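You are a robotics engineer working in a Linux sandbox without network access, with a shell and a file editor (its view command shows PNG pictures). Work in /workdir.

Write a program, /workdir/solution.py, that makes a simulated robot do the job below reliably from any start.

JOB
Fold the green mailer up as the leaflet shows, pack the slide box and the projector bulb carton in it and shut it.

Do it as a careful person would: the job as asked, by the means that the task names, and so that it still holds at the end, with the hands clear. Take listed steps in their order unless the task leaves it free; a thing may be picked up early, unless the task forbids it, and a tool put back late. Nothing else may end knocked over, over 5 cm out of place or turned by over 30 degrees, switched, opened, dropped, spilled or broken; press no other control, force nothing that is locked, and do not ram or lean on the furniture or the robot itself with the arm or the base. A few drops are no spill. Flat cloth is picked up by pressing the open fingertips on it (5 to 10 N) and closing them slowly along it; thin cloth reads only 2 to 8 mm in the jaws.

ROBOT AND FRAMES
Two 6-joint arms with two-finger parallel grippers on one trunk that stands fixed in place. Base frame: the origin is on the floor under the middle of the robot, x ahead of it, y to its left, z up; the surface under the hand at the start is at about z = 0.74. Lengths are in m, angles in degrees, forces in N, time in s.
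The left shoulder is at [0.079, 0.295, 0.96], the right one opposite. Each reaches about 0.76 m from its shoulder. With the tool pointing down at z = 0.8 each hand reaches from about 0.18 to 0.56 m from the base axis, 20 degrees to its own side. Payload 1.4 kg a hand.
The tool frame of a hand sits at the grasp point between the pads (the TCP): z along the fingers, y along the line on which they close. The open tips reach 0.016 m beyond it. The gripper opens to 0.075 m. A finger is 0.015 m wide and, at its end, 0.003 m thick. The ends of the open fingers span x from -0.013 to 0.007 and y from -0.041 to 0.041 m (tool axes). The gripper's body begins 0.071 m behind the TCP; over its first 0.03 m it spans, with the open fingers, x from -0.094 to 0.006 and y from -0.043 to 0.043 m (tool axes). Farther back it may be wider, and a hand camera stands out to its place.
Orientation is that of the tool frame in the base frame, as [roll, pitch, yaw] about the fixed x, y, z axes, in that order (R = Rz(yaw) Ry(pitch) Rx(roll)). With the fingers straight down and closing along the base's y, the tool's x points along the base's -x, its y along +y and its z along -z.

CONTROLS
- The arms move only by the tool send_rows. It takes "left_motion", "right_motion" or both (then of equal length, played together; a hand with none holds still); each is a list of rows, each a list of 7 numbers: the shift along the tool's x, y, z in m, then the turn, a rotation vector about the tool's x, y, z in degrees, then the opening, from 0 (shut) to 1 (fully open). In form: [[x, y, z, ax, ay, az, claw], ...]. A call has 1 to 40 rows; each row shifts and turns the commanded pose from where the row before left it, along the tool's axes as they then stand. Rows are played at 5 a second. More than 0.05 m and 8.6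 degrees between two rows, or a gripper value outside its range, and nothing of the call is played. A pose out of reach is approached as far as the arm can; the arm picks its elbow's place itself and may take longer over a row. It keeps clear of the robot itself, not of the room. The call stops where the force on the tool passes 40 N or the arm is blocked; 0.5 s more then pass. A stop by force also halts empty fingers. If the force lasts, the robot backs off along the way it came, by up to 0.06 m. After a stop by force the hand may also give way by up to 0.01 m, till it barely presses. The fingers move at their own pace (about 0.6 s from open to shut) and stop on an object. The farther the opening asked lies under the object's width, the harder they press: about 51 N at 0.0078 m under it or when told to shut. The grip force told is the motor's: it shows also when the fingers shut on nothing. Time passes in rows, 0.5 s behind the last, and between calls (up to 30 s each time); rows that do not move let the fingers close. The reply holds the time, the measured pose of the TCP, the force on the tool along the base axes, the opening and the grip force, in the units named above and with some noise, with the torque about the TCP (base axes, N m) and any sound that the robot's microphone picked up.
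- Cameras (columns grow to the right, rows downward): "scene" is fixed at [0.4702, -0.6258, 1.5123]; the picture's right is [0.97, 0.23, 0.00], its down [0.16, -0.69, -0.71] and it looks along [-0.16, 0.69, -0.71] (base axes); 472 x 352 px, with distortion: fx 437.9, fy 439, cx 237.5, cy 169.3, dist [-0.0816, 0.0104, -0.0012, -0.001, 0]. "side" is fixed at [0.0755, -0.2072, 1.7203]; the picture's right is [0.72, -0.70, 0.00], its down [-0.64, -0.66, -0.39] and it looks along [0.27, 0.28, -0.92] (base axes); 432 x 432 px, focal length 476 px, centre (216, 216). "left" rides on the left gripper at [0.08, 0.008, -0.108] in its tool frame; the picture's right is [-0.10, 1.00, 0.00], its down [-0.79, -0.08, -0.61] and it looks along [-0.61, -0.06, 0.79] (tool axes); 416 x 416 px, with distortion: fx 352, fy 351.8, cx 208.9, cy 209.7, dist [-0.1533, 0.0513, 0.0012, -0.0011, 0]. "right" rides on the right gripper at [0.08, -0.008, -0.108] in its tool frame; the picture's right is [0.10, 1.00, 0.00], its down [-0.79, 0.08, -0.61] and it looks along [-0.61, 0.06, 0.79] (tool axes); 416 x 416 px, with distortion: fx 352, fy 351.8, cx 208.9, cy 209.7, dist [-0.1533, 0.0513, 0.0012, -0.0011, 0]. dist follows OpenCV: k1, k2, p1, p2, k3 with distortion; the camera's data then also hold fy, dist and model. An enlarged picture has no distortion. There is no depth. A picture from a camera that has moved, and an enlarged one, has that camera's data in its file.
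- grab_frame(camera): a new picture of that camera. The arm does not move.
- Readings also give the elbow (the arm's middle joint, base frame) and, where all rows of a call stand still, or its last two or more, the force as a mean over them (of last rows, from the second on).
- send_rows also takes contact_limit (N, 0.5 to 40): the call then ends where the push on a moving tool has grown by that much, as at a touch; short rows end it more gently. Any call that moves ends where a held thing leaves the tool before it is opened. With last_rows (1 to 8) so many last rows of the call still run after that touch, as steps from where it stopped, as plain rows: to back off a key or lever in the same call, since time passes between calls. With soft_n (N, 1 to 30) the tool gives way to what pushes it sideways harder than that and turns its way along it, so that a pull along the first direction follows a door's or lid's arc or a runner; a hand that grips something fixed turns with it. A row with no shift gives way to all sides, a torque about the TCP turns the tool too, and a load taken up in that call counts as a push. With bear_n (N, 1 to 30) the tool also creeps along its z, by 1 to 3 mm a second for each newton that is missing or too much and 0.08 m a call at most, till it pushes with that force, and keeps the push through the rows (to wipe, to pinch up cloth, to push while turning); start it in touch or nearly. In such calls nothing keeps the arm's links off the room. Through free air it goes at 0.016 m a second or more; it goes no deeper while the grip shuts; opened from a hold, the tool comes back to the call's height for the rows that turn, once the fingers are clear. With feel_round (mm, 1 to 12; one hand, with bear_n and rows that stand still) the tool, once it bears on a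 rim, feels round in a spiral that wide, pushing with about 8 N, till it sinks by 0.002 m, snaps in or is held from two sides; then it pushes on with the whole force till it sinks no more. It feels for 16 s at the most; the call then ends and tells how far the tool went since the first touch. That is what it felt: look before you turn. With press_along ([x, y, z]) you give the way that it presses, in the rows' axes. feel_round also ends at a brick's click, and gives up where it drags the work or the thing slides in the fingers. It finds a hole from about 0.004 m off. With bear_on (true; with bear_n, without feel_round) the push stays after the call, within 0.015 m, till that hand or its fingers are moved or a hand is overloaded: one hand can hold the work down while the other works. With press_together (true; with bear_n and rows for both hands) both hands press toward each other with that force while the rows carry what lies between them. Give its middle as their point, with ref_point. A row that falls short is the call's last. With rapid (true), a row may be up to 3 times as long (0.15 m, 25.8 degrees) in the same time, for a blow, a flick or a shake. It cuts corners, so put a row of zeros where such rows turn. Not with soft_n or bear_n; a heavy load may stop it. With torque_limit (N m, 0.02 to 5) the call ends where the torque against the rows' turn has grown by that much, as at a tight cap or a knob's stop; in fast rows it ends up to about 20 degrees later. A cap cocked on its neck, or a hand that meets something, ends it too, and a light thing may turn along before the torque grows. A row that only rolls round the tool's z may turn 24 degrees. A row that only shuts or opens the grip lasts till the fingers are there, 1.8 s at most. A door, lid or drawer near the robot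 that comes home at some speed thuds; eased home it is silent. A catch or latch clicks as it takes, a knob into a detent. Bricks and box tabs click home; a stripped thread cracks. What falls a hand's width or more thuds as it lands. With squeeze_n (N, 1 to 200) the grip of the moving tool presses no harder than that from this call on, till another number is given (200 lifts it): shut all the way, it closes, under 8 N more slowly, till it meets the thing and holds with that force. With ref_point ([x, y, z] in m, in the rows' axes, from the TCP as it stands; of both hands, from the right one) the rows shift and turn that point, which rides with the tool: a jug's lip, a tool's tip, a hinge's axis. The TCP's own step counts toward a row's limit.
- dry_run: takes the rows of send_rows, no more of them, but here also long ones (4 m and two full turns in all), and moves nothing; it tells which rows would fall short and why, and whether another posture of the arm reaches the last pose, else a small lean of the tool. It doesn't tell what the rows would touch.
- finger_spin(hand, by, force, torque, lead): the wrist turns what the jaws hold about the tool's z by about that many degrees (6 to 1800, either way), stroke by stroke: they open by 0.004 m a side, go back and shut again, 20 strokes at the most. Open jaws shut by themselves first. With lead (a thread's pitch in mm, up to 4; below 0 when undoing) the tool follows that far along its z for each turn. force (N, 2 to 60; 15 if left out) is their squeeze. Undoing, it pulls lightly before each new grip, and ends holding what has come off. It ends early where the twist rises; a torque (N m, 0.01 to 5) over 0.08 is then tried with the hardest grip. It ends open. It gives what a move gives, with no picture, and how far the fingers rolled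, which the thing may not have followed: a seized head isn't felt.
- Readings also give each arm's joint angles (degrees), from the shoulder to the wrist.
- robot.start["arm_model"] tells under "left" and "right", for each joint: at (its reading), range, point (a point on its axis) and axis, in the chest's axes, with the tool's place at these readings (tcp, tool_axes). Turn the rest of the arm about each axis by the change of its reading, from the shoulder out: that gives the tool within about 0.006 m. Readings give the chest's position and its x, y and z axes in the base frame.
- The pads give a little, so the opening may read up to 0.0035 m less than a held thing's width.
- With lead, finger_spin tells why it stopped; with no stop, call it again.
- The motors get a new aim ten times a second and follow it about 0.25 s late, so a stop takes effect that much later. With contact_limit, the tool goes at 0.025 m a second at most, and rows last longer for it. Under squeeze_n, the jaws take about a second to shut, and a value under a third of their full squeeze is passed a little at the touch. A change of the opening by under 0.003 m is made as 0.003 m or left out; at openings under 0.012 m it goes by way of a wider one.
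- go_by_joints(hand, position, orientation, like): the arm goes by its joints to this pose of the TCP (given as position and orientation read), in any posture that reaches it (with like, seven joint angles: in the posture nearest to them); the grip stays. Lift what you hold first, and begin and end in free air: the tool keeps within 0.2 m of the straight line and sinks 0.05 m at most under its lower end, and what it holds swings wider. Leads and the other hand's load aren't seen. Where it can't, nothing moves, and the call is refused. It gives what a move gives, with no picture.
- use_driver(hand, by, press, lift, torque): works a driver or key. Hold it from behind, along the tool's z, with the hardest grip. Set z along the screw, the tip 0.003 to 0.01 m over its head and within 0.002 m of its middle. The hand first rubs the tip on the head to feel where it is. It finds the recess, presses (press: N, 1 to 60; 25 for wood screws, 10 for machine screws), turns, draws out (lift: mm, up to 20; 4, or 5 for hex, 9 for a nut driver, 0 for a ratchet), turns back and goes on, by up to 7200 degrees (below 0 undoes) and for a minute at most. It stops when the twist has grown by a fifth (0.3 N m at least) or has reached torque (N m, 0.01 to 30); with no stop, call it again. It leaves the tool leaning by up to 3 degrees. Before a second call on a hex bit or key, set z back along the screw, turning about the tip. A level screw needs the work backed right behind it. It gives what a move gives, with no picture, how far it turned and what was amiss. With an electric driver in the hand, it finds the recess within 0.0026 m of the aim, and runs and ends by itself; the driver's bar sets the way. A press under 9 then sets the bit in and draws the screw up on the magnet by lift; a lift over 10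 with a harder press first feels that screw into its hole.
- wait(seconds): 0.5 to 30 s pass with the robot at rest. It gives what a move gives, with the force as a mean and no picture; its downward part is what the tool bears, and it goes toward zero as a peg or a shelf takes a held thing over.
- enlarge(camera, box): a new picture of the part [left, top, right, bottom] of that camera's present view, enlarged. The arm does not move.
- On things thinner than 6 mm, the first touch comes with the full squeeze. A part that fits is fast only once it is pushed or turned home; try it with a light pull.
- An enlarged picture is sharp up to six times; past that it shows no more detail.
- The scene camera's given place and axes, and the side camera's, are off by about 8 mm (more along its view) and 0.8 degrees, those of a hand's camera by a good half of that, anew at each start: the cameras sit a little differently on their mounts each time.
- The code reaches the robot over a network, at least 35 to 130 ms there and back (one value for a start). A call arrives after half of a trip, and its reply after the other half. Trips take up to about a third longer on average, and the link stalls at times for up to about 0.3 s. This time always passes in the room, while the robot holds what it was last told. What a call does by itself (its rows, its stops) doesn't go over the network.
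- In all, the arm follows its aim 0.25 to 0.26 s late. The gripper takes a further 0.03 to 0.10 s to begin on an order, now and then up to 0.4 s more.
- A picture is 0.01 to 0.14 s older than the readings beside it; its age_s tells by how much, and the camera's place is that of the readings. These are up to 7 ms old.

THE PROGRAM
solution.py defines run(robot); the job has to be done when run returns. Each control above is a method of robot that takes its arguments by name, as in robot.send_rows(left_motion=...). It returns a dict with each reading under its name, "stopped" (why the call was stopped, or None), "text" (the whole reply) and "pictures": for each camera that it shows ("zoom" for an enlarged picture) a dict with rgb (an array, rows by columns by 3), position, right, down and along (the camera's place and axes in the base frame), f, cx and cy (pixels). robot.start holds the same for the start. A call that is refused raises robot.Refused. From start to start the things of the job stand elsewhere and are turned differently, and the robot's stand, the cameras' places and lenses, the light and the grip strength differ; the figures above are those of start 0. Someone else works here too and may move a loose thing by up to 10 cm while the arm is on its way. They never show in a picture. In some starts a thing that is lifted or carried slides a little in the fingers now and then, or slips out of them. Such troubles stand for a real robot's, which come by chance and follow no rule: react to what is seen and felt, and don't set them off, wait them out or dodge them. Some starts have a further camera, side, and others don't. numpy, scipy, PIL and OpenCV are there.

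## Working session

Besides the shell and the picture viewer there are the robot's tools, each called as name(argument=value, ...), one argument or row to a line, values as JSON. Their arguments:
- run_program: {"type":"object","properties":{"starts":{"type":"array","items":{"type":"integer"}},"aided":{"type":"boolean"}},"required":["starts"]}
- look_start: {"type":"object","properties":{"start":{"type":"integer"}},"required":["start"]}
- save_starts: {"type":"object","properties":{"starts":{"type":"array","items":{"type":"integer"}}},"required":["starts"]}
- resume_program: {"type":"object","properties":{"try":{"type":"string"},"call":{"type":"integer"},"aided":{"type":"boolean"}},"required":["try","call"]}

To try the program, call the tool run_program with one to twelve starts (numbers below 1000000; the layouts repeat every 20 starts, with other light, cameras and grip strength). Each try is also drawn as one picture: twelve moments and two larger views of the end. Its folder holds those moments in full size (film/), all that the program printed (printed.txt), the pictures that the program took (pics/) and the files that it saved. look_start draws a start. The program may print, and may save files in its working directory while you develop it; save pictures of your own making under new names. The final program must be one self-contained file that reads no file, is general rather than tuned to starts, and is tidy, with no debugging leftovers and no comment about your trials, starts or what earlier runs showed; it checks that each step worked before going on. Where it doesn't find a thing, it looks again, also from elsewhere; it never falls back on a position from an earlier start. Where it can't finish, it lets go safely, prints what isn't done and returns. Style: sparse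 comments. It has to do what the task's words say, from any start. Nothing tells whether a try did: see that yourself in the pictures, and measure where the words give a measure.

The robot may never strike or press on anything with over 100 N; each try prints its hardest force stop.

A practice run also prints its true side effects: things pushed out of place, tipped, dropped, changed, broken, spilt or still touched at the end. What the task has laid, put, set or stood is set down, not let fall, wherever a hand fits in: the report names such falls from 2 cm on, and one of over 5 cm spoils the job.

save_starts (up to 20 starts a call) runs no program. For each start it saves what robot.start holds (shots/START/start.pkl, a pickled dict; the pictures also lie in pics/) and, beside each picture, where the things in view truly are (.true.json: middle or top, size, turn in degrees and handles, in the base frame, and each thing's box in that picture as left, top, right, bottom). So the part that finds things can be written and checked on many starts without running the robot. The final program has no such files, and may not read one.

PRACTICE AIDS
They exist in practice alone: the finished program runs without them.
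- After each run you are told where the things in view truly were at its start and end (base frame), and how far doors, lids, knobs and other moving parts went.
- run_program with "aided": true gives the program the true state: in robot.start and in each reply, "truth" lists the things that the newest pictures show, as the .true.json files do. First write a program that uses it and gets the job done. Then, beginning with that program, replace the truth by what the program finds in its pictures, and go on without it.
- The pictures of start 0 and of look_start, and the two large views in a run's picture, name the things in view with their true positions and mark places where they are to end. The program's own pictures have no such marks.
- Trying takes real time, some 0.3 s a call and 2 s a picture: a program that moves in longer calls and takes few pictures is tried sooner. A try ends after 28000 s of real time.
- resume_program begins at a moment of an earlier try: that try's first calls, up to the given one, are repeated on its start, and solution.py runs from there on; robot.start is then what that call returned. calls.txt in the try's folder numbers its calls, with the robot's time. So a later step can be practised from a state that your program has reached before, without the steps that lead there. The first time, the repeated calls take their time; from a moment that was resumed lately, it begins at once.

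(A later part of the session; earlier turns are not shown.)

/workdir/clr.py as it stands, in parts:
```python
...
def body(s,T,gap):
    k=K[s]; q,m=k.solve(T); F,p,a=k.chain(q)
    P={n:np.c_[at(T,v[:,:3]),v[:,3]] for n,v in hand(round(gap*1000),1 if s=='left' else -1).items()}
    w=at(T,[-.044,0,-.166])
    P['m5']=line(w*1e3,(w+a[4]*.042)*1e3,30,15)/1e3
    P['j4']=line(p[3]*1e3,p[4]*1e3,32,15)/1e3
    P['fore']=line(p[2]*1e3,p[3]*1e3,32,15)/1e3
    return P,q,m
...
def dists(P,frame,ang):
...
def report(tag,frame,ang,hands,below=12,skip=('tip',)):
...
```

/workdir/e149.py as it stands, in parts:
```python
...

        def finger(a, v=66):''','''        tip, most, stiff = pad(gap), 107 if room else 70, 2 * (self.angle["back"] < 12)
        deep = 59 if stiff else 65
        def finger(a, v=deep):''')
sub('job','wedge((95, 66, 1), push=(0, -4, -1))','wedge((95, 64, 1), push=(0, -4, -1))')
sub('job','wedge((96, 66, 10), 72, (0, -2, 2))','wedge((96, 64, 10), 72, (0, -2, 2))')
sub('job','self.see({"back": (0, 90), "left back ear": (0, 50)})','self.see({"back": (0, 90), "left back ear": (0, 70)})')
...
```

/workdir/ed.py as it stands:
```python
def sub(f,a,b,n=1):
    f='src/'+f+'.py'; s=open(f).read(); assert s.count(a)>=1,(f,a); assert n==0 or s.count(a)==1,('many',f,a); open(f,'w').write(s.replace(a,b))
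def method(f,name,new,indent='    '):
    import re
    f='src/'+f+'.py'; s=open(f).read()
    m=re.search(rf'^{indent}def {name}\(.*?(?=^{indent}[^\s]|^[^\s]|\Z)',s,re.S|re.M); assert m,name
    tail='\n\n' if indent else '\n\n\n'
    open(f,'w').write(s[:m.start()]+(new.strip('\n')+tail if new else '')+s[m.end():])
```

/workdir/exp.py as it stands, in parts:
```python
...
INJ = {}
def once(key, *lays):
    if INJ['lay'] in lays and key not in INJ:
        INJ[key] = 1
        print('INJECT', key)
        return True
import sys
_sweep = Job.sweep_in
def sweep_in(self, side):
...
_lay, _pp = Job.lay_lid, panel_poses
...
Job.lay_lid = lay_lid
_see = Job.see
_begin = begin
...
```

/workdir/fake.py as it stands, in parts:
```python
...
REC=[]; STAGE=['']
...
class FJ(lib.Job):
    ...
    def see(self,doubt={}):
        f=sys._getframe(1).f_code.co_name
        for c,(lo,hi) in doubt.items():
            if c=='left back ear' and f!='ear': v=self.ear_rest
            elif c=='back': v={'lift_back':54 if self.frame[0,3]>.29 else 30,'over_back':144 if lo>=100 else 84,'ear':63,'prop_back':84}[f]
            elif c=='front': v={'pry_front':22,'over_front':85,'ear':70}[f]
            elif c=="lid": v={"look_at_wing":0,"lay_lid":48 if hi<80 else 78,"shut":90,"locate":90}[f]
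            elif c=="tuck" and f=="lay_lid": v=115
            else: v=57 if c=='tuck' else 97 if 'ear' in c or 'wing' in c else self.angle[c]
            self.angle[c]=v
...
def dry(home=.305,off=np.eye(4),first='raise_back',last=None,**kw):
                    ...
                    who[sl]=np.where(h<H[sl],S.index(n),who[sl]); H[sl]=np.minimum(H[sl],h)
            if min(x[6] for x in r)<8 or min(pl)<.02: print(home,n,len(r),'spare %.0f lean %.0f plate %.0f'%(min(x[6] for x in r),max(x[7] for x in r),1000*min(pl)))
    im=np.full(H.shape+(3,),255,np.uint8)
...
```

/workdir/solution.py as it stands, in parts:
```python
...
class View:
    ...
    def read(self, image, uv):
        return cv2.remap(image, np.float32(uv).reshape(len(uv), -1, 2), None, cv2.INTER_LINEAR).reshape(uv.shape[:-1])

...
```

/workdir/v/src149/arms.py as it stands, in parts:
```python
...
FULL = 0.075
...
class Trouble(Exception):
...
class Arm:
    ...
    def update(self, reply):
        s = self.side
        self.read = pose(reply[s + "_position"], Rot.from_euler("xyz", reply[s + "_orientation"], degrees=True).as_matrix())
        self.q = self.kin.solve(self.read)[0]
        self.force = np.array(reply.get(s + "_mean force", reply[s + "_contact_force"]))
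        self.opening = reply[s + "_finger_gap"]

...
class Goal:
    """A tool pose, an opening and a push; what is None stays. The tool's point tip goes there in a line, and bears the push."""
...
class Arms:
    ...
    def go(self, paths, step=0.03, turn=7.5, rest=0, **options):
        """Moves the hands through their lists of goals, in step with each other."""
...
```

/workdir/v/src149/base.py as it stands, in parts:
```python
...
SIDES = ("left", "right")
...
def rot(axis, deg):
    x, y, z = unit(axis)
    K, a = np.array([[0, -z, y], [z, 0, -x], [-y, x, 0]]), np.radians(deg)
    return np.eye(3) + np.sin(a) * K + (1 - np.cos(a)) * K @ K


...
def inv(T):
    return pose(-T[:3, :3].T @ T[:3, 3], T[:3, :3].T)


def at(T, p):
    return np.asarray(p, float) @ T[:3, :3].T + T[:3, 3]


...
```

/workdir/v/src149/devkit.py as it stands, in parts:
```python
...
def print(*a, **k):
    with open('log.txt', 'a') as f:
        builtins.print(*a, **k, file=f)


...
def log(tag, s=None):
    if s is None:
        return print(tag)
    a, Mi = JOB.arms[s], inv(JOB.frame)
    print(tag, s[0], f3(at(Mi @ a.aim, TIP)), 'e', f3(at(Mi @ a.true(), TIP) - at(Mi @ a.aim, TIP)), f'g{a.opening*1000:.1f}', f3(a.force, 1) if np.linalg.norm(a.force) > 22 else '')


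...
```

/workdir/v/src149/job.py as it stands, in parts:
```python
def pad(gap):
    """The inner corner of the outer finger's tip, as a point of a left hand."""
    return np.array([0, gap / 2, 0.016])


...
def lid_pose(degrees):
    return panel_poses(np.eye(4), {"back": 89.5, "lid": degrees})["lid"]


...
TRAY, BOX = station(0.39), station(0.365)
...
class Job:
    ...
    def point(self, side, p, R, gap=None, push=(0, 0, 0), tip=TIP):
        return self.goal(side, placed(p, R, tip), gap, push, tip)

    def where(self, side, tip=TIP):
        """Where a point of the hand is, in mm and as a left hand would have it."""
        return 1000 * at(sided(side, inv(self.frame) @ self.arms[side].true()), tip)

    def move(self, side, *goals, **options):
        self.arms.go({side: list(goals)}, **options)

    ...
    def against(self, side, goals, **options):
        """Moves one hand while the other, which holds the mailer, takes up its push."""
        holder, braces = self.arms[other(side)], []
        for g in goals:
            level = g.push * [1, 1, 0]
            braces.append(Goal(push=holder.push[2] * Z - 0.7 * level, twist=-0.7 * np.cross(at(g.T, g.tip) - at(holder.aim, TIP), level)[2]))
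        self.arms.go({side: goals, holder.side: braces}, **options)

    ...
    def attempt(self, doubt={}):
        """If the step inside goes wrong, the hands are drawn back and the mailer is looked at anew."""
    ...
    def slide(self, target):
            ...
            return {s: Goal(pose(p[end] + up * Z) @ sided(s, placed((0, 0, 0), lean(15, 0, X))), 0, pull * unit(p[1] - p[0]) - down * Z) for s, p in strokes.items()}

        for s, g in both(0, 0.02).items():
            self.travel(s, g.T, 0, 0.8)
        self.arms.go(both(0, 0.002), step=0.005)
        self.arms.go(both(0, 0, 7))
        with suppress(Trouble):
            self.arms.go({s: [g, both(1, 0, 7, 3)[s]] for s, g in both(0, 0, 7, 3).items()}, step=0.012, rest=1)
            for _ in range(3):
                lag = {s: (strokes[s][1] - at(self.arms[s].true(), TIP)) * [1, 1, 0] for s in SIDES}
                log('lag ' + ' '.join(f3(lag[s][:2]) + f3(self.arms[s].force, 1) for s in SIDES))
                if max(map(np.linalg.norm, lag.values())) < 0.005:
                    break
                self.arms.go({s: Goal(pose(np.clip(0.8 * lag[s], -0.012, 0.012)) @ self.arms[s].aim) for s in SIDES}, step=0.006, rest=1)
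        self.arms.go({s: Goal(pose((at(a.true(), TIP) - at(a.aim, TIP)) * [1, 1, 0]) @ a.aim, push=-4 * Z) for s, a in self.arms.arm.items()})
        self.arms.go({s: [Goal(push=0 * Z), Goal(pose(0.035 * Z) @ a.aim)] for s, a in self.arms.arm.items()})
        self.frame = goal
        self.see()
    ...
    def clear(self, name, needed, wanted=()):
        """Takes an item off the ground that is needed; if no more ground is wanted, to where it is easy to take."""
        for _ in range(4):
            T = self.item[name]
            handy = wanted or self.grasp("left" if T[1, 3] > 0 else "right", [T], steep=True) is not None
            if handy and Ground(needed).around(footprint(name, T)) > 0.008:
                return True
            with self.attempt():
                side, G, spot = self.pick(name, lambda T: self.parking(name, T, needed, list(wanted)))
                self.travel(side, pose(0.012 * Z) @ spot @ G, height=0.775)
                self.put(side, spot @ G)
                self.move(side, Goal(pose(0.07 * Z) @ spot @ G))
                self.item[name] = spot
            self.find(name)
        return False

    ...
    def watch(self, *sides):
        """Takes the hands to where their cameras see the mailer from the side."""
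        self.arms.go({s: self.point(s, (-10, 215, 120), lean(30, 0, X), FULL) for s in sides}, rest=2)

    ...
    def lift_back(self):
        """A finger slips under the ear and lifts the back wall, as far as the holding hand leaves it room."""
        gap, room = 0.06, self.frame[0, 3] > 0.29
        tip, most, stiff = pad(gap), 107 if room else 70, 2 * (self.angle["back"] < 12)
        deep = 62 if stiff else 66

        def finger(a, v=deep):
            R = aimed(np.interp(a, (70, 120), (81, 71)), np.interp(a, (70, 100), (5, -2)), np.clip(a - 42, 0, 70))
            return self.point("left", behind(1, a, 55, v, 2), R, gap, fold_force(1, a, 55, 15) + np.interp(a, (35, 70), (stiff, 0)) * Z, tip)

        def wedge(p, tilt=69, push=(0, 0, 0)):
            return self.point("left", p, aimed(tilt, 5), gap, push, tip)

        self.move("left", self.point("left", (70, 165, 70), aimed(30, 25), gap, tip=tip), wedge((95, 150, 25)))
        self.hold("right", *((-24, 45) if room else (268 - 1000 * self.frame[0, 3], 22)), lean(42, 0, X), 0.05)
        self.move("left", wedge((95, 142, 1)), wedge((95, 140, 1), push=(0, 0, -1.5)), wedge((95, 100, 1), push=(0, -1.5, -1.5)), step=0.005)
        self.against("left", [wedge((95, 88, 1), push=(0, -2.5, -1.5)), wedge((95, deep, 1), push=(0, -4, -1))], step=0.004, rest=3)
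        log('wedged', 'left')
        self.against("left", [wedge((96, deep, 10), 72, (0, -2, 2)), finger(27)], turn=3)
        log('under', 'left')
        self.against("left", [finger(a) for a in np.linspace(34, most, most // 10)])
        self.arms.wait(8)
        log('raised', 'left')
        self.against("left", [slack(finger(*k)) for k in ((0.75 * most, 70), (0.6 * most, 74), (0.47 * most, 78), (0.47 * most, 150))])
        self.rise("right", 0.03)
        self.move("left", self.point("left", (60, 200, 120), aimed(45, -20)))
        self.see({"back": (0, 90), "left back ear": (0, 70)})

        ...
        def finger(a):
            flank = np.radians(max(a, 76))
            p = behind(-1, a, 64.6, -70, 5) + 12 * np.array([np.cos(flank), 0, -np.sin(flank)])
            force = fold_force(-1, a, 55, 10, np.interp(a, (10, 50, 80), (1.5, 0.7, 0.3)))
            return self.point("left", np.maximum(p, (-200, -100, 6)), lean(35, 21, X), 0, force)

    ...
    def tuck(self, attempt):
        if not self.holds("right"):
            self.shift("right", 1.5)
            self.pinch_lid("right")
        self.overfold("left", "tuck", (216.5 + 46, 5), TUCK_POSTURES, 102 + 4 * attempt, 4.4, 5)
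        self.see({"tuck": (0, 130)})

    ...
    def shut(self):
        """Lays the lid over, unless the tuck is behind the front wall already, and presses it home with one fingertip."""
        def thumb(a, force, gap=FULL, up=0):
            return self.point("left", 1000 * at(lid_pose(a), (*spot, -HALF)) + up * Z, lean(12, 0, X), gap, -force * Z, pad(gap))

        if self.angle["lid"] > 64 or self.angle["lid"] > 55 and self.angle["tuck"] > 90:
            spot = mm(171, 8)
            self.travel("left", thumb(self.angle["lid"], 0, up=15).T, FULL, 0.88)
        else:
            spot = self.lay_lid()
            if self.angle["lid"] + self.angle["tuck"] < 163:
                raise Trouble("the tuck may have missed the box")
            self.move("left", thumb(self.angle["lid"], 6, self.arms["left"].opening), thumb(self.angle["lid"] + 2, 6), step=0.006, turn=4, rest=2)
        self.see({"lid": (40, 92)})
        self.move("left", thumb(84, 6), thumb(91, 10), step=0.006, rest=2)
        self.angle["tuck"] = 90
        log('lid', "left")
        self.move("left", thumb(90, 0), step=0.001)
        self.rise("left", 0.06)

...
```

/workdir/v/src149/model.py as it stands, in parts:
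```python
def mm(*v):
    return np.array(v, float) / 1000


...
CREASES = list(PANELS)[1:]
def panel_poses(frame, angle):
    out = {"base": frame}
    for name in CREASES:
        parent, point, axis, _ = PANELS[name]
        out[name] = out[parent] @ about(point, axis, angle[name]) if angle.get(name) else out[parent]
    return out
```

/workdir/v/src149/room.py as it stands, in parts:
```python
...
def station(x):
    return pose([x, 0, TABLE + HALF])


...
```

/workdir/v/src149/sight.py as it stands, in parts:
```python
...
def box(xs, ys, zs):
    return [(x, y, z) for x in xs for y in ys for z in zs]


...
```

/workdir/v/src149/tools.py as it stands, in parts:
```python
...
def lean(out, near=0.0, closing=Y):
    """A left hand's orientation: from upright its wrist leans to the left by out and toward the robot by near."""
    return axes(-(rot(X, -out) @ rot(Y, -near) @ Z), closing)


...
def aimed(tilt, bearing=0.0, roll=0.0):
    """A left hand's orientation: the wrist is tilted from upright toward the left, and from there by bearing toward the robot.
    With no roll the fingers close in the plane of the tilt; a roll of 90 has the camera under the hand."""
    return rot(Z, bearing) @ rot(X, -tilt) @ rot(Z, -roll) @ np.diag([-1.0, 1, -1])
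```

```bash
cd /workdir && cat > e151.py <<'EOF'
from ed import *
sub('job',"        deep = 62 if stiff else 66\n","")
sub('job',"def finger(a, v=deep)","def finger(a, v=66)")
sub('job',"(95, deep, 1)","(95, 66, 1)")
sub('job',"(96, deep, 10)","(96, 66, 10)")
method('job','lay_lid','''
    def fork(self, lid, bend, force=4.8, off=0.0, up=0.0, r=33, on_lid=None):
        """A goal for two fingertips that grip the lid and the tuck across their crease, the one r from it on the tuck.
        They bear down; but with on_lid, each pushes square to its panel, the second one with that force."""
        P = panel_poses(np.eye(4), {"back": 89.5, "lid": lid, "tuck": bend})
        along, _, normal = P["lid"][:3, :3].T
        q = 1000 * at(P["tuck"], mm(216.5 + r, 8, -1.5))
        R = rot(Y, min(26 - lid - 0.53 * (bend - 116), 25 - 0.4 * lid)) @ lean(38, 0, X)
        push = force * (0.1 * X - Z) if on_lid is None else force * P["tuck"][:3, 2] + on_lid * normal
        gap = (off + 1.5 + (q - 1000 * at(P["lid"], mm(216.5, 0, 0))) @ normal) / -(R[:, 1] @ normal) / 1000
        return self.point("left", q + up * along, R, min(gap, FULL), push, pad(-min(gap, FULL)) + mm(5, 0, 0))

    def fork_over(self, lid, r):
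        R = lean(38, 0, X)
        self.move("left", self.point("left", (-80, 70, 180), R), self.point("left", (-60, 40, 222), R), *[self.fork(lid, 60, 0, 8, up, r) for up in (38, 10)])

    def lay_lid(self):
        """The fingertips keep the tuck bent in, and turn with the lid till the tuck is behind the front wall."""
        first, bend = self.angle["lid"], 118
        self.fork_over(first, 37)
        self.move("left", self.fork(first, 82, 2.5, 8, r=35), self.fork(first + 2, 104, 4.8, 6), self.fork(first + 5, 110, 5, 3), step=0.005, rest=2)
        log('engaged', "left")
        for lid in np.linspace(first + 8, 45, 3):
            for _ in range(3):
                self.move("left", self.fork(lid, bend), step=0.006, turn=3, rest=3)
                log(f'lid {lid:.0f} {bend:.0f}', "left")
                self.angle["tuck"] = 116
                self.see({"lid": (-10, 70), "tuck": (68, 124)})
                if self.angle["tuck"] + np.clip(self.angle["lid"] - 46, 0, 6) > 111 or bend > 135:
                    break
                bend += 7
            if self.angle["tuck"] < 100:
                raise Trouble("the tuck has slipped from the fingers")
        self.move("left", *[self.fork(lid, bend) for lid in (52, 58, 65)], step=0.006, turn=3, rest=2)

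    def lay_slack_lid(self):
        """A lid that has sprung back half way is too weak to bear down on. Its tuck is pushed in against a finger behind the box."""
        first = self.angle["lid"]
        backing = [self.point("right", p, aimed(65, -4), 0, (0, 0, 0)) for p in ((72, 160, 70), (70, 0, 38), (60, 0, 38))]
        self.move("right", *backing, step=0.02)
        self.fork_over(first, 44)
        for sag, most, bend, force, r in ((2, 60, 62, 0.5, 44), (13, 62, 72, 2.2, 44), (20, 64, 86, 3.5, 43), (17, 60, 97, 4.3, 42), (9, 52, 106, 5, 39), (2, 46, 114, 5.5, 35)):
            self.against("left", [self.fork(min(first + sag, most), bend, force, 8, r=r, on_lid=0)], step=0.005, turn=3)
            log(f'push {min(first + sag, most):.0f} {bend}', "left")
        for lid in (46, 52, 58, 65):
            self.against("left", [self.fork(lid, 118, 5.5, on_lid=0.06 * (lid - first + 22))], step=0.005, turn=3)
            log(f'lower {lid}', "left")
        self.against("left", [self.fork(65, 118)], rest=2)
        self.move("right", *backing[::-1], step=0.02)
        self.watch("right")
''')
sub('job','''            spot = self.lay_lid()
            if self.angle["lid"] + self.angle["tuck"] < 163:
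                raise Trouble("the tuck may have missed the box")
''','''            (self.lay_slack_lid if self.angle["lid"] > 20 else self.lay_lid)()
            log('laid', "left")
            self.angle["tuck"] = 106
            self.see({"lid": (40, 92), "tuck": (58, 106)})
            if self.angle["lid"] + self.angle["tuck"] < 163:
                raise Trouble("the tuck may have missed the box")
            spot = at(inv(lid_pose(self.angle["lid"])), self.where("left", pad(self.arms["left"].opening)) / 1000)[:2]
''')
sub('job','''        for _ in range(3):
            with self.attempt({"lid": (0, 92)}):''','''        for _ in range(4):
            with self.attempt({"lid": (0, 92)}):''')
EOF
python3 e151.py
cat > g22.py <<'EOF'
from fake import *
import fake
R=dry(first='close',last='close'); J=fake.JOB; BOX=lib.BOX
def plate(rs):
    m=9
    for x in rs:
        P=np.vstack(list(clr.body(x[1],x[2],x[3])[0].values()))
        d=np.maximum(np.array([-1,-1,.80])-P[:,:3],P[:,:3]-[.16,1,.89]); m=min(m,(np.linalg.norm(np.maximum(d,0),axis=1)-P[:,3]).min())
    return round(m*1000)
for x in (.365,.39):
  for first in (22,32,44,53):
    J.frame=station(x); J.angle.update(dict.fromkeys(CREASES,90.)); J.angle.update(lid=first,tuck=60); J.arms.go({s:Goal(push=0*Z) for s in SIDES}); J.watch('left','right'); REC.clear(); J.lay_slack_lid()
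    print(x,first,len(REC),'spare %.0f lean %.0f'%(min(r[6] for r in REC),max(r[7] for r in REC)),'plate',plate(REC),'gap %.3f %.3f'%(max(r[3] for r in REC if r[1]=='left'),min(r[3] for r in REC if r[1]=='left')))
    cur={}
    if first==44 and x>.38:
        for i,r in enumerate(REC):
            cur[r[1]]=(r[2],r[3])
            if len(cur)==2 and i%9==0: clr.report('w',J.frame,{**J.angle,'lid':0,'tuck':0},cur,-99)
for lid,bend,r in ((46,62,44),(57,72,44),(64,86,43),(60,97,42),(52,106,39),(46,114,35),(65,118,33)):
    g=J.fork(lid,bend,0,8 if bend<118 else 0,r=r,on_lid=0)
    P,q,m=clr.body('left',g.T,g.gap); d=clr.dists(P,J.frame,{**J.angle,'lid':lid,'tuck':bend})
    print(lid,bend,round(g.gap*1000),{k:round(v) for k,v in d.items() if v<9})
EOF
sed -i 's/"lay_lid":48 if hi<80 else 78,"shut":90/"lay_lid":48 if hi<80 else 78,"shut":78/; s/elif c=="tuck" and f=="lay_lid"/elif c=="tuck" and f in ("lay_lid","shut")/' fake.py; python3 g22.py
```

```text
0.365 22 137 spare 23 lean 0 plate 60 gap 0.075 0.034
0.365 32 128 spare 23 lean 0 plate 60 gap 0.075 0.034
0.365 44 121 spare 23 lean 0 plate 60 gap 0.075 0.034
0.365 53 120 spare 23 lean 0 plate 60 gap 0.075 0.034
0.39 22 137 spare 20 lean 0 plate 84 gap 0.075 0.034
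0.39 32 128 spare 20 lean 0 plate 84 gap 0.075 0.034
0.39 44 121 spare 20 lean 0 plate 84 gap 0.075 0.034
w | r q[17, 60, 87, 8, 28, 29] sp26  | l q[27, 2, 118, 42, 58, -58] sp46  | LR tip/tip:148
w | r q[17, 60, 87, 8, 28, 29] sp26  | l q[34, 25, 100, 37, 56, -48] sp51  | LR tip/rail:75
w | r q[17, 60, 87, 8, 28, 29] sp26  | l q[36, 21, 109, 24, 60, -48] sp58  | LR tip/rail:72
w | r q[17, 60, 87, 8, 28, 29] sp26  | l q[39, 17, 121, 9, 67, -48] sp54  | LR tip/finger:72
w | r q[17, 60, 87, 8, 28, 29] sp26  | l q[43, 15, 132, -8, 76, -50] sp43  | LR tip/finger:73
w | r q[17, 60, 87, 8, 28, 29] sp26  | l q[41, 14, 127, -1, 74, -50] sp48  | LR tip/rail:76
w | r q[17, 60, 87, 8, 28, 29] sp26  | l q[42, 13, 129, -4, 76, -51] sp46  | LR tip/rail:83
w | r q[17, 60, 87, 8, 28, 29] sp26  | l q[47, 14, 140, -24, 85, -54] sp35  | LR tip/finger:84
w | r q[15, 60, 83, 15, 27, 24] sp25  | l q[48, 16, 144, -33, 88, -55] sp31  | LR tip/tip:96
w | r q[-2, 61, 69, 65, 29, -23] sp23  | l q[48, 16, 144, -33, 88, -55] sp31  | LR tip/tip:181
w | r q[4, 29, 98, 58, 53, -70] sp30  | l q[48, 16, 144, -33, 88, -55] sp31  | LR finger/finger:149
0.39 53 120 spare 20 lean 0 plate 84 gap 0.075 0.034
46 62 75 {('tip', 'lid'): 8, ('tip', 'tuck'): 1, ('finger', 'tuck'): 9}
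57 72 75 {('tip', 'lid'): 8, ('tip', 'tuck'): 1, ('finger', 'tuck'): 8}
64 86 70 {('tip', 'tuck'): 0, ('finger', 'tuck'): 7}
60 97 63 {('tip', 'tuck'): 0, ('finger', 'tuck'): 7}
52 106 55 {('tip', 'tuck'): 0, ('finger', 'tuck'): 6}
46 114 47 {('tip', 'tuck'): 0, ('finger', 'tuck'): 5}
65 118 34 {('tip', 'lid'): 1, ('finger', 'lid'): 5, ('tip', 'tuck'): -1, ('finger', 'tuck'): 5}
```

```bash
cd /workdir && python3 - <<'EOF'
from ed import *
sub('job','''        gap = (off + 1.5 + (q - 1000 * at(P["lid"], mm(216.5, 0, 0))) @ normal) / -(R[:, 1] @ normal) / 1000
        return self.point("left", q + up * along, R, min(gap, FULL), push, pad(-min(gap, FULL)) + mm(5, 0, 0))''','''        gap = min(FULL, (off + 1.5 + (q - 1000 * at(P["lid"], mm(216.5, 0, 0))) @ normal) / -(R[:, 1] @ normal) / 1000)
        return self.point("left", q + up * along, R, gap, push, pad(-gap) + mm(5, 0, 0))''')
s=open('exp.py').read()
open('v/exp149.py','w').write(s)
a=s.index('import sys\n_sweep'); b=s.index('_see = Job.see')
s=s[:a]+'''_lay, _fork = Job.lay_lid, Job.fork
def lay_lid(self):
    lay = INJ['lay']
    INJ['from'] = (50 if lay < 6 else 40 if lay < 11 else -99) if once('miss', *range(20)) else 999
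    try:
        _lay(self)
    finally:
        INJ['from'] = 999
def fork(self, lid, bend, *a, **k):
    return _fork(self, lid, min(bend, 85) if lid > INJ.get('from', 999) else bend, *a, **k)
Job.lay_lid, Job.fork = lay_lid, fork
'''+s[b:].replace('730','740')
open('exp.py','w').write(s)
EOF
./b.sh close; python3 fake.py | tail; python3 - <<'EOF'
import sys; sys.path.insert(0,'/workdir')
import importlib.util
spec=importlib.util.spec_from_file_location('s','/workdir/solution.py'); m=importlib.util.module_from_spec(spec); spec.loader.exec_module(m); import builtins; builtins.print('ok', m.LAST)
EOF
awk '/def shut/{p=1} /^STEPS/{p=0} p' src/job.py
```

```text
0.27 raise_back 359 spare 7 lean 0 plate 27
0.27 front_wall 175 spare 6 lean 0 plate 18
0.27 lid_flaps 355 spare 2 lean 3 plate 67
0.27 close 114 spare 3 lean 3 plate 60
2183
0.305 raise_back 191 spare 7 lean 0 plate 61
0.305 front_wall 175 spare 6 lean 0 plate 18
0.305 lid_flaps 355 spare 2 lean 3 plate 67
0.305 close 114 spare 3 lean 3 plate 60
[(0, 'survey'), (1, 'square'), (2, 'raise_back'), (3, 'back_wall'), (4, 'front_wall'), (5, 'ears'), (6, 'left_wall'), (7, 'right_wall'), (8, 'pack'), (9, 'lid_flaps'), (10, 'close')]
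ok close
    def shut(self):
        """Lays the lid over, unless the tuck is behind the front wall already, and presses it home with one fingertip."""
        def thumb(a, force, gap=FULL, up=0):
            return self.point("left", 1000 * at(lid_pose(a), (*spot, -HALF)) + up * Z, lean(12, 0, X), gap, -force * Z, pad(gap))

        if self.angle["lid"] > 64 or self.angle["lid"] > 55 and self.angle["tuck"] > 90:
            spot = mm(171, 8)
            self.travel("left", thumb(self.angle["lid"], 0, up=15).T, FULL, 0.88)
        else:
            (self.lay_slack_lid if self.angle["lid"] > 20 else self.lay_lid)()
            log('laid', "left")
            self.angle["tuck"] = 106
            self.see({"lid": (40, 92), "tuck": (58, 106)})
            if self.angle["lid"] + self.angle["tuck"] < 163:
                raise Trouble("the tuck may have missed the box")
            spot = at(inv(lid_pose(self.angle["lid"])), self.where("left", pad(self.arms["left"].opening)) / 1000)[:2]
            self.move("left", thumb(self.angle["lid"], 6, self.arms["left"].opening), thumb(self.angle["lid"] + 2, 6), step=0.006, turn=4, rest=2)
        self.see({"lid": (40, 92)})
        self.move("left", thumb(84, 6), thumb(91, 10), step=0.006, rest=2)
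        self.angle["tuck"] = 90
        log('lid', "left")
        self.move("left", thumb(90, 0), step=0.001)
        self.rise("left", 0.06)

    def close(self):
        """Only a lid with its tuck inside stays down when the hand has left it."""
        self.watch("right")
        for _ in range(4):
            with self.attempt({"lid": (0, 92)}):
                self.shut()
            self.watch(*SIDES)
            self.arms.wait(3)
            self.locate({"lid": (0, 92), "tuck": (40, 106)})
            if self.angle["lid"] > 86:
                return self.retire(*SIDES)
        raise Trouble("the lid does not stay shut")
```

run_program(
  starts=[160,161,162,163,164,165,166,167,168,169,170,171],
  aided=true,
)

```text
start 160: the program ran to its end; ended at 971 s after 645 calls; force stops 0; side effects: none; picture: runs/150_start160/film.png
truly, at the start (base frame, m): green mailer middle [0.27, 0.08, 0.741], turned -87.0 degrees; slide box middle [0.388, 0.28, 0.749], turned 113.0 degrees; green mailer inside top [0.274, 0.08, 0.743], turned -87.0 degrees; projector bulb carton middle [0.422, -0.183, 0.749], turned -169.0 degrees; green mailer right outer wall middle [0.275, -0.036, 0.741], turned to -0.0 degrees (shut 90.0, open 0.0); green mailer right wall top middle [0.277, -0.072, 0.741], turned to -0.0 degrees (shut 90.0, open 0.0); green mailer right inner wall middle [0.278, -0.107, 0.741], turned to -0.0 degrees (shut 90.0, open 0.0); green mailer right front ear middle [0.192, -0.026, 0.741], turned to -0.0 degrees (shut 90.0, open 0.0); green mailer right back ear middle [0.357, -0.019, 0.741], turned to 0.0 degrees (shut 90.0, open 0.0); green mailer left wall top middle [0.264, 0.231, 0.741], turned to -0.0 degrees (shut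 90.0, open 0.0); green mailer left inner wall middle [0.262, 0.266, 0.741], turned to -0.0 degrees (shut 90.0, open 0.0); green mailer front wall middle [0.187, 0.076, 0.741], turned to 0.0 degrees (shut 90.0, open 0.0); green mailer left outer wall middle [0.265, 0.196, 0.741], turned to -0.0 degrees (shut 90.0, open 0.0); green mailer left back ear middle [0.348, 0.186, 0.741], turned to 0.0 degrees (shut 90.0, open 0.0); green mailer back wall middle [0.354, 0.083, 0.741], turned to -0.0 degrees (shut 90.0, open 0.0); green mailer right lid wing middle [0.441, -0.009, 0.741], turned to 0.0 degrees (shut 90.0, open 0.0)
truly, at the end (base frame, m): green mailer middle [0.371, 0.02, 0.741], turned -92.0 degrees; slide box middle [0.372, 0.022, 0.752], turned 88.0 degrees; green mailer inside top [0.375, 0.02, 0.743], turned -92.0 degrees; projector bulb carton middle [0.37, 0.022, 0.771], turned -91.0 degrees; cartridge fuse middle [0.271, -0.48, 0.761], turned -90.0 degrees; cartridge fuse middle [0.319, -0.48, 0.761], turned -90.0 degrees; knurled panel nut middle [0.21, -0.451, 0.755], turned -90.0 degrees; main plug middle [0.39, -0.48, 0.772], turned -90.0 degrees; fuse parts board middle [0.3, -0.48, 0.752], turned -90.0 degrees; knurled panel nut middle [0.21, -0.509, 0.755], turned -90.0 degrees; scrap tray middle [0.4, 0.515, 0.754], turned -90.0 degrees; worn impeller middle [0.22, 0.56, 0.753], turned -90.0 degrees; pump strainer middle [0.325, 0.75, 0.904], turned -90.0 degrees; pump housing middle [0.334, 0.742, 0.869], turned -90.0 degrees; green mailer left wall top middle [0.374, 0.1, 0.807], turned to 84.3 degrees (shut 90.0, open 0.0); pump motor middle [0.325, 0.75, 0.828], turned -90.0 degrees
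truly, parts that move: green mailer right outer wall turns from 90 (shut) to 0 (open) degrees: -0 at the start, -1.9 to 90.5 on the way, 89.6 at the end; green mailer right wall top turns from 90 (shut) to 0 (open) degrees: -0 at the start, -0.9 to 98.1 on the way, 82.6 at the end; green mailer right inner wall turns from 90 (shut) to 0 (open) degrees: -0 at the start, -0 to 109.6 on the way, 96.7 at the end; green mailer right front ear turns from 90 (shut) to 0 (open) degrees: -0 at the start, -27.8 to 172 on the way, 89.5 at the end; green mailer right back ear turns from 90 (shut) to 0 (open) degrees: 0 at the start, -14.8 to 166.7 on the way, 89.5 at the end; green mailer left wall top turns from 90 (shut) to 0 (open) degrees: -0 at the start, -0.3 to 91.8 on the way, 84.3 at the end; green mailer left inner wall turns from 90 (shut) to 0 (open) degrees: -0 at the start, -0 to 110 on the way, 95 at the end; green mailer front wall turns from 90 (shut) to 0 (open) degrees: 0 at the start, 0 to 148.6 on the way, 89.2 at the end

start 161: the program ran to its end; ended at 839 s after 588 calls; force stops 1, the hardest at 40 N; side effects: none; picture: runs/150_start161/film.png
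truly, at the start (base frame, m): green mailer middle [0.289, -0.032, 0.741], turned -78.0 degrees; slide box middle [0.599, 0.169, 0.749], turned 170.0 degrees; green mailer inside top [0.293, -0.032, 0.743], turned -78.0 degrees; projector bulb carton middle [0.365, -0.361, 0.749], turned 165.0 degrees; steel wing nut middle [0.344, 0.596, 0.917], turned -90.0 degrees; pump strainer middle [0.375, 0.65, 0.904], turned -90.0 degrees; pump housing middle [0.384, 0.642, 0.869], turned -90.0 degrees; cartridge fuse middle [0.321, -0.58, 0.761], turned -90.0 degrees; pump gasket middle [0.375, 0.65, 0.841], turned -90.0 degrees; knurled panel nut middle [0.26, -0.551, 0.755], turned -90.0 degrees; knurled panel nut middle [0.26, -0.609, 0.755], turned -90.0 degrees; cartridge fuse middle [0.369, -0.58, 0.761], turned -90.0 degrees; fuse parts board middle [0.35, -0.58, 0.752], turned -90.0 degrees; worn impeller middle [0.27, 0.46, 0.753], turned -90.0 degrees; pump motor middle [0.375, 0.65, 0.828], turned -90.0 degrees; main plug middle [0.44, -0.58, 0.772], turned -90.0 degrees
truly, at the end (base frame, m): green mailer middle [0.364, 0.017, 0.741], turned -91.0 degrees; slide box middle [0.367, 0.013, 0.752], turned 89.0 degrees; green mailer inside top [0.368, 0.017, 0.743], turned -91.0 degrees; projector bulb carton middle [0.367, 0.014, 0.771], turned -91.0 degrees; steel wing nut middle [0.344, 0.596, 0.917], turned -90.0 degrees; worn impeller middle [0.27, 0.46, 0.753], turned -90.0 degrees; knurled panel nut middle [0.26, -0.551, 0.755], turned -90.0 degrees; pump strainer middle [0.375, 0.65, 0.904], turned -90.0 degrees; pump housing middle [0.384, 0.642, 0.869], turned -90.0 degrees; cartridge fuse middle [0.321, -0.58, 0.761], turned -90.0 degrees; pump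 gasket middle [0.375, 0.65, 0.841], turned -90.0 degrees; cartridge fuse middle [0.369, -0.58, 0.761], turned -90.0 degrees; scrap tray middle [0.45, 0.415, 0.754], turned -90.0 degrees; knurled panel nut middle [0.26, -0.609, 0.755], turned -90.0 degrees; fuse parts board middle [0.35, -0.58, 0.752], turned -90.0 degrees; pump motor middle [0.375, 0.65, 0.828], turned -90.0 degrees
truly, parts that move: green mailer back wall turns from 90 (shut) to 0 (open) degrees: -0 at the start, -0 to 94.6 on the way, 91.1 at the end; green mailer left back ear turns from 90 (shut) to 0 (open) degrees: 0 at the start, -15.3 to 172 on the way, 89.5 at the end; green mailer lid turns from 90 (shut) to 0 (open) degrees: -0 at the start, -6.6 to 91.5 on the way, 91.5 at the end; green mailer right back ear turns from 90 (shut) to 0 (open) degrees: 0 at the start, -14.7 to 168 on the way, 89.5 at the end; green mailer left outer wall turns from 90 (shut) to 0 (open) degrees: -0 at the start, -2 to 90.6 on the way, 89.6 at the end; green mailer right outer wall turns from 90 (shut) to 0 (open) degrees: -0 at the start, -1.3 to 90.5 on the way, 89.6 at the end; green mailer left lid wing turns from 90 (shut) to 0 (open) degrees: 0 at the start, -0.9 to 172 on the way, 97.1 at the end; green mailer front wall turns from 90 (shut) to 0 (open) degrees: 0 at the start, 0 to 144.8 on the way, 89.2 at the end

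start 162: the program ran to its end; ended at 878 s after 606 calls; force stops 0; side effects: none; picture: runs/150_start162/film.png
truly, at the start (base frame, m): green mailer middle [0.349, 0.02, 0.741], turned -69.0 degrees; slide box middle [0.473, 0.265, 0.749], turned 4.0 degrees; green mailer inside top [0.352, 0.021, 0.743], turned -69.0 degrees; projector bulb carton middle [0.544, -0.141, 0.749], turned -157.0 degrees; knurled panel nut middle [0.31, -0.459, 0.755], turned -90.0 degrees; cartridge fuse middle [0.371, -0.43, 0.761], turned -90.0 degrees; cartridge fuse middle [0.419, -0.43, 0.761], turned -90.0 degrees; knurled panel nut middle [0.31, -0.401, 0.755], turned -90.0 degrees; fuse parts board middle [0.4, -0.43, 0.752], turned -90.0 degrees; main plug middle [0.49, -0.43, 0.772], turned -90.0 degrees; panel cover middle [0.308, -0.68, 0.751], turned -90.0 degrees; worn impeller middle [0.32, 0.61, 0.753], turned -90.0 degrees; fuse panel middle [0.475, -0.68, 0.763], turned -90.0 degrees; scrap tray middle [0.5, 0.565, 0.754], turned -90.0 degrees; pump strainer middle [0.425, 0.8, 0.904], turned -90.0 degrees; pump housing middle [0.434, 0.792, 0.869], turned -90.0 degrees
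truly, at the end (base frame, m): green mailer middle [0.389, 0.012, 0.741], turned -89.0 degrees; slide box middle [0.39, 0.009, 0.752], turned -89.0 degrees; green mailer inside top [0.393, 0.012, 0.743], turned -89.0 degrees; projector bulb carton middle [0.392, 0.012, 0.771], turned -89.0 degrees; knurled panel nut middle [0.31, -0.401, 0.755], turned -90.0 degrees; knurled panel nut middle [0.31, -0.459, 0.755], turned -90.0 degrees; cartridge fuse middle [0.371, -0.43, 0.761], turned -90.0 degrees; cartridge fuse middle [0.419, -0.43, 0.761], turned -90.0 degrees; fuse parts board middle [0.4, -0.43, 0.752], turned -90.0 degrees; main plug middle [0.49, -0.43, 0.772], turned -90.0 degrees; worn impeller middle [0.32, 0.61, 0.753], turned -90.0 degrees; panel cover middle [0.308, -0.68, 0.751], turned -90.0 degrees; scrap tray middle [0.5, 0.565, 0.754], turned -90.0 degrees; green mailer left wall top middle [0.388, 0.092, 0.807], turned to 80.7 degrees (shut 90.0, open 0.0); green mailer left front ear middle [0.359, 0.092, 0.773], turned to 89.5 degrees (shut 90.0, open 0.0); green mailer left outer wall middle [0.388, 0.095, 0.774], turned to 89.6 degrees (shut 90.0, open 0.0)
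truly, parts that move: green mailer left inner wall turns from 90 (shut) to 0 (open) degrees: -0 at the start, -0.1 to 105.2 on the way, 98.6 at the end; green mailer left wall top turns from 90 (shut) to 0 (open) degrees: -0 at the start, -0 to 90.4 on the way, 80.7 at the end; green mailer left outer wall turns from 90 (shut) to 0 (open) degrees: -0 at the start, -0.4 to 90.7 on the way, 89.6 at the end; green mailer back wall turns from 90 (shut) to 0 (open) degrees: -0 at the start, -0 to 95.4 on the way, 91.2 at the end; green mailer left back ear turns from 90 (shut) to 0 (open) degrees: 0 at the start, -15.5 to 172 on the way, 89.5 at the end; green mailer lid turns from 90 (shut) to 0 (open) degrees: -0 at the start, -7.2 to 91.5 on the way, 91.5 at the end; green mailer right back ear turns from 90 (shut) to 0 (open) degrees: 0 at the start, -13.9 to 172 on the way, 89.5 at the end; green mailer right outer wall turns from 90 (shut) to 0 (open) degrees: -0 at the start, -1.8 to 90.5 on the way, 89.6 at the end

start 163: the program ran to its end; ended at 846 s after 593 calls; force stops 0; side effects: none; picture: runs/150_start163/film.png
truly, at the start (base frame, m): green mailer middle [0.31, -0.07, 0.741], turned -66.0 degrees; slide box middle [0.501, 0.238, 0.749], turned 115.0 degrees; green mailer inside top [0.313, -0.069, 0.743], turned -66.0 degrees; projector bulb carton middle [0.541, -0.211, 0.749], turned 42.0 degrees; knurled panel nut middle [0.31, -0.559, 0.755], turned -90.0 degrees; knurled panel nut middle [0.31, -0.501, 0.755], turned -90.0 degrees; cartridge fuse middle [0.371, -0.53, 0.761], turned -90.0 degrees; cartridge fuse middle [0.419, -0.53, 0.761], turned -90.0 degrees; fuse parts board middle [0.4, -0.53, 0.752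], turned -90.0 degrees; steel wing nut middle [0.394, 0.646, 0.917], turned -90.0 degrees; worn impeller middle [0.32, 0.51, 0.753], turned -90.0 degrees; main plug middle [0.49, -0.53, 0.772], turned -90.0 degrees; panel cover middle [0.308, -0.78, 0.751], turned -90.0 degrees; pump strainer middle [0.425, 0.7, 0.904], turned -90.0 degrees; pump housing middle [0.434, 0.692, 0.869], turned -90.0 degrees; scrap tray middle [0.5, 0.465, 0.754], turned -90.0 degrees
truly, at the end (base frame, m): green mailer middle [0.365, 0.011, 0.741], turned -90.0 degrees; slide box middle [0.365, 0.008, 0.752], turned 89.0 degrees; green mailer inside top [0.369, 0.011, 0.743], turned -90.0 degrees; projector bulb carton middle [0.368, 0.009, 0.771], turned 89.0 degrees; knurled panel nut middle [0.31, -0.501, 0.755], turned -90.0 degrees; worn impeller middle [0.32, 0.51, 0.753], turned -90.0 degrees; cartridge fuse middle [0.371, -0.53, 0.761], turned -90.0 degrees; steel wing nut middle [0.394, 0.646, 0.917], turned -90.0 degrees; knurled panel nut middle [0.31, -0.559, 0.755], turned -90.0 degrees; cartridge fuse middle [0.419, -0.53, 0.761], turned -90.0 degrees; fuse parts board middle [0.4, -0.53, 0.752], turned -90.0 degrees; main plug middle [0.49, -0.53, 0.772], turned -90.0 degrees; scrap tray middle [0.5, 0.465, 0.754], turned -90.0 degrees; pump strainer middle [0.425, 0.7, 0.904], turned -90.0 degrees; pump housing middle [0.434, 0.692, 0.869], turned -90.0 degrees; pump gasket middle [0.425, 0.7, 0.841], turned -90.0 degrees
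truly, parts that move: green mailer right inner wall turns from 90 (shut) to 0 (open) degrees: -0 at the start, -0 to 109.6 on the way, 96.8 at the end; green mailer right front ear turns from 90 (shut) to 0 (open) degrees: -0 at the start, -16.9 to 172 on the way, 89.5 at the end; green mailer right wall top turns from 90 (shut) to 0 (open) degrees: -0 at the start, -0.6 to 98.2 on the way, 82.5 at the end; green mailer right outer wall turns from 90 (shut) to 0 (open) degrees: -0 at the start, -1.7 to 90.5 on the way, 89.6 at the end; green mailer back wall turns from 90 (shut) to 0 (open) degrees: -0 at the start, -0 to 95.4 on the way, 91.2 at the end; green mailer left back ear turns from 90 (shut) to 0 (open) degrees: 0 at the start, -15.1 to 169.4 on the way, 89.5 at the end; green mailer lid turns from 90 (shut) to 0 (open) degrees: -0 at the start, -7 to 91.5 on the way, 91.5 at the end; green mailer right back ear turns from 90 (shut) to 0 (open) degrees: 0 at the start, -14.1 to 172 on the way, 89.5 at the end

start 164: the program ran to its end; ended at 877 s after 627 calls; force stops 1, the hardest at 40 N; side effects: none; picture: runs/150_start164/film.png
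truly, at the start (base frame, m): green mailer middle [0.392, -0.016, 0.741], turned -108.0 degrees; slide box middle [0.645, 0.254, 0.749], turned 171.0 degrees; green mailer inside top [0.396, -0.017, 0.743], turned -108.0 degrees; projector bulb carton middle [0.501, -0.25, 0.749], turned 116.0 degrees; worn impeller middle [0.32, 0.56, 0.753], turned -90.0 degrees; knurled panel nut middle [0.31, -0.451, 0.755], turned -90.0 degrees; knurled panel nut middle [0.31, -0.509, 0.755], turned -90.0 degrees; cartridge fuse middle [0.371, -0.48, 0.761], turned -90.0 degrees; cartridge fuse middle [0.419, -0.48, 0.761], turned -90.0 degrees; fuse parts board middle [0.4, -0.48, 0.752], turned -90.0 degrees; scrap tray middle [0.5, 0.515, 0.754], turned -90.0 degrees; main plug middle [0.49, -0.48, 0.772], turned -90.0 degrees; pump motor middle [0.425, 0.75, 0.828], turned -90.0 degrees; panel cover middle [0.308, -0.73, 0.751], turned -90.0 degrees; green mailer right inner wall middle [0.333, -0.193, 0.741], turned to -0.0 degrees (shut 90.0, open 0.0); green mailer right wall top middle [0.344, -0.16, 0.741], turned to -0.0 degrees (shut 90.0, open 0.0)
truly, at the end (base frame, m): green mailer middle [0.384, 0.006, 0.741], turned -92.0 degrees; slide box middle [0.388, 0.011, 0.752], turned 91.0 degrees; green mailer inside top [0.388, 0.006, 0.743], turned -92.0 degrees; projector bulb carton middle [0.385, 0.009, 0.771], turned -87.0 degrees; knurled panel nut middle [0.31, -0.451, 0.755], turned -90.0 degrees; knurled panel nut middle [0.31, -0.509, 0.755], turned -90.0 degrees; cartridge fuse middle [0.371, -0.48, 0.761], turned -90.0 degrees; cartridge fuse middle [0.419, -0.48, 0.761], turned -90.0 degrees; fuse parts board middle [0.4, -0.48, 0.752], turned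 -90.0 degrees; main plug middle [0.49, -0.48, 0.772], turned -90.0 degrees; scrap tray middle [0.5, 0.515, 0.754], turned -90.0 degrees; panel cover middle [0.308, -0.73, 0.751], turned -90.0 degrees; green mailer left wall top middle [0.386, 0.086, 0.807], turned to 89.1 degrees (shut 90.0, open 0.0); green mailer right wall top middle [0.381, -0.074, 0.807], turned to 86.3 degrees (shut 90.0, open 0.0); green mailer left front ear middle [0.357, 0.087, 0.773], turned to 89.4 degrees (shut 90.0, open 0.0); green mailer right front ear middle [0.352, -0.073, 0.773], turned to 89.5 degrees (shut 90.0, open 0.0)
truly, parts that move: green mailer right inner wall turns from 90 (shut) to 0 (open) degrees: -0 at the start, -0 to 109.8 on the way, 93 at the end; green mailer right wall top turns from 90 (shut) to 0 (open) degrees: -0 at the start, -1.1 to 98.2 on the way, 86.3 at the end; green mailer right outer wall turns from 90 (shut) to 0 (open) degrees: -0 at the start, -1.7 to 90.5 on the way, 89.6 at the end; green mailer right back ear turns from 90 (shut) to 0 (open) degrees: 0 at the start, -14 to 171.5 on the way, 89.5 at the end; green mailer back wall turns from 90 (shut) to 0 (open) degrees: -0 at the start, -0 to 95 on the way, 91.2 at the end; green mailer front wall turns from 90 (shut) to 0 (open) degrees: 0 at the start, 0 to 146.4 on the way, 89.2 at the end; green mailer right front ear turns from 90 (shut) to 0 (open) degrees: -0 at the start, -22.7 to 172 on the way, 89.5 at the end; green mailer left outer wall turns from 90 (shut) to 0 (open) degrees: -0 at the start, -0.1 to 90.7 on the way, 89.6 at the end

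start 165: the program ran to its end; ended at 872 s after 572 calls; force stops 0; side effects: none; picture: runs/150_start165/film.png
truly, at the start (base frame, m): green mailer middle [0.377, 0.095, 0.741], turned -79.0 degrees; slide box middle [0.543, 0.329, 0.749], turned -109.0 degrees; green mailer inside top [0.381, 0.096, 0.743], turned -79.0 degrees; projector bulb carton middle [0.558, -0.146, 0.749], turned 4.0 degrees; knurled panel nut middle [0.31, -0.401, 0.755], turned -90.0 degrees; knurled panel nut middle [0.31, -0.459, 0.755], turned -90.0 degrees; cartridge fuse middle [0.371, -0.43, 0.761], turned -90.0 degrees; worn impeller middle [0.32, 0.61, 0.753], turned -90.0 degrees; cartridge fuse middle [0.419, -0.43, 0.761], turned -90.0 degrees; fuse parts board middle [0.4, -0.43, 0.752], turned -90.0 degrees; main plug middle [0.49, -0.43, 0.772], turned -90.0 degrees; pump strainer middle [0.425, 0.8, 0.904], turned -90.0 degrees; pump housing middle [0.434, 0.792, 0.869], turned -90.0 degrees; pump gasket middle [0.425, 0.8, 0.841], turned -90.0 degrees; scrap tray middle [0.5, 0.565, 0.754], turned -90.0 degrees; pump motor middle [0.425, 0.8, 0.828], turned -90.0 degrees
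truly, at the end (base frame, m): green mailer middle [0.381, 0.008, 0.741], turned -91.0 degrees; slide box middle [0.383, 0.007, 0.752], turned 89.0 degrees; green mailer inside top [0.385, 0.008, 0.743], turned -91.0 degrees; projector bulb carton middle [0.386, 0.006, 0.771], turned 89.0 degrees; knurled panel nut middle [0.31, -0.401, 0.755], turned -90.0 degrees; knurled panel nut middle [0.31, -0.459, 0.755], turned -90.0 degrees; cartridge fuse middle [0.371, -0.43, 0.761], turned -90.0 degrees; cartridge fuse middle [0.419, -0.43, 0.761], turned -90.0 degrees; fuse parts board middle [0.4, -0.43, 0.752], turned -90.0 degrees; main plug middle [0.49, -0.43, 0.772], turned -90.0 degrees; worn impeller middle [0.32, 0.61, 0.753], turned -90.0 degrees; scrap tray middle [0.5, 0.565, 0.754], turned -90.0 degrees; panel cover middle [0.308, -0.68, 0.751], turned -90.0 degrees; green mailer left wall top middle [0.382, 0.088, 0.807], turned to 79.9 degrees (shut 90.0, open 0.0); green mailer left front ear middle [0.353, 0.089, 0.773], turned to 89.5 degrees (shut 90.0, open 0.0); green mailer right wall top middle [0.38, -0.072, 0.807], turned to 88.6 degrees (shut 90.0, open 0.0)
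truly, parts that move: green mailer left inner wall turns from 90 (shut) to 0 (open) degrees: -0 at the start, -0 to 109.2 on the way, 99.4 at the end; green mailer left wall top turns from 90 (shut) to 0 (open) degrees: -0 at the start, -0.2 to 88.7 on the way, 79.9 at the end; green mailer left outer wall turns from 90 (shut) to 0 (open) degrees: -0 at the start, -1.1 to 90.7 on the way, 89.7 at the end; green mailer left front ear turns from 90 (shut) to 0 (open) degrees: -0 at the start, -14.2 to 172 on the way, 89.5 at the end; green mailer back wall turns from 90 (shut) to 0 (open) degrees: -0 at the start, -0 to 101.2 on the way, 91 at the end; green mailer right back ear turns from 90 (shut) to 0 (open) degrees: 0 at the start, -13.8 to 171.9 on the way, 89.5 at the end; green mailer right outer wall turns from 90 (shut) to 0 (open) degrees: -0 at the start, -2 to 90.5 on the way, 89.6 at the end; green mailer front wall turns from 90 (shut) to 0 (open) degrees: 0 at the start, 0 to 143.3 on the way, 89.2 at the end

start 166: the program ran to its end; ended at 935 s after 648 calls; force stops 0; side effects: none; picture: runs/150_start166/film.png
truly, at the start (base frame, m): green mailer middle [0.283, 0.184, 0.741], turned -124.0 degrees; slide box middle [0.484, 0.311, 0.749], turned 95.0 degrees; green mailer inside top [0.287, 0.181, 0.743], turned -124.0 degrees; projector bulb carton middle [0.302, -0.078, 0.749], turned -52.0 degrees; green mailer left front ear middle [0.272, 0.315, 0.741], turned to -0.0 degrees (shut 90.0, open 0.0); green mailer right back ear middle [0.295, 0.053, 0.741], turned to 0.0 degrees (shut 90.0, open 0.0); green mailer front wall middle [0.214, 0.23, 0.741], turned to 0.0 degrees (shut 90.0, open 0.0); green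 mailer right wall top middle [0.199, 0.058, 0.741], turned to -0.0 degrees (shut 90.0, open 0.0); green mailer right outer wall middle [0.219, 0.087, 0.741], turned to -0.0 degrees (shut 90.0, open 0.0); green mailer right inner wall middle [0.179, 0.029, 0.741], turned to -0.0 degrees (shut 90.0, open 0.0); green mailer right lid wing middle [0.368, 0.012, 0.741], turned to 0.0 degrees (shut 90.0, open 0.0); green mailer left outer wall middle [0.348, 0.28, 0.741], turned to -0.0 degrees (shut 90.0, open 0.0); green mailer left wall top middle [0.368, 0.31, 0.741], turned to -0.0 degrees (shut 90.0, open 0.0); green mailer left inner wall middle [0.387, 0.339, 0.741], turned to -0.0 degrees (shut 90.0, open 0.0); green mailer back wall middle [0.353, 0.137, 0.741], turned to -0.0 degrees (shut 90.0, open 0.0); green mailer lid middle [0.422, 0.091, 0.741], turned to -0.0 degrees (shut 90.0, open 0.0)
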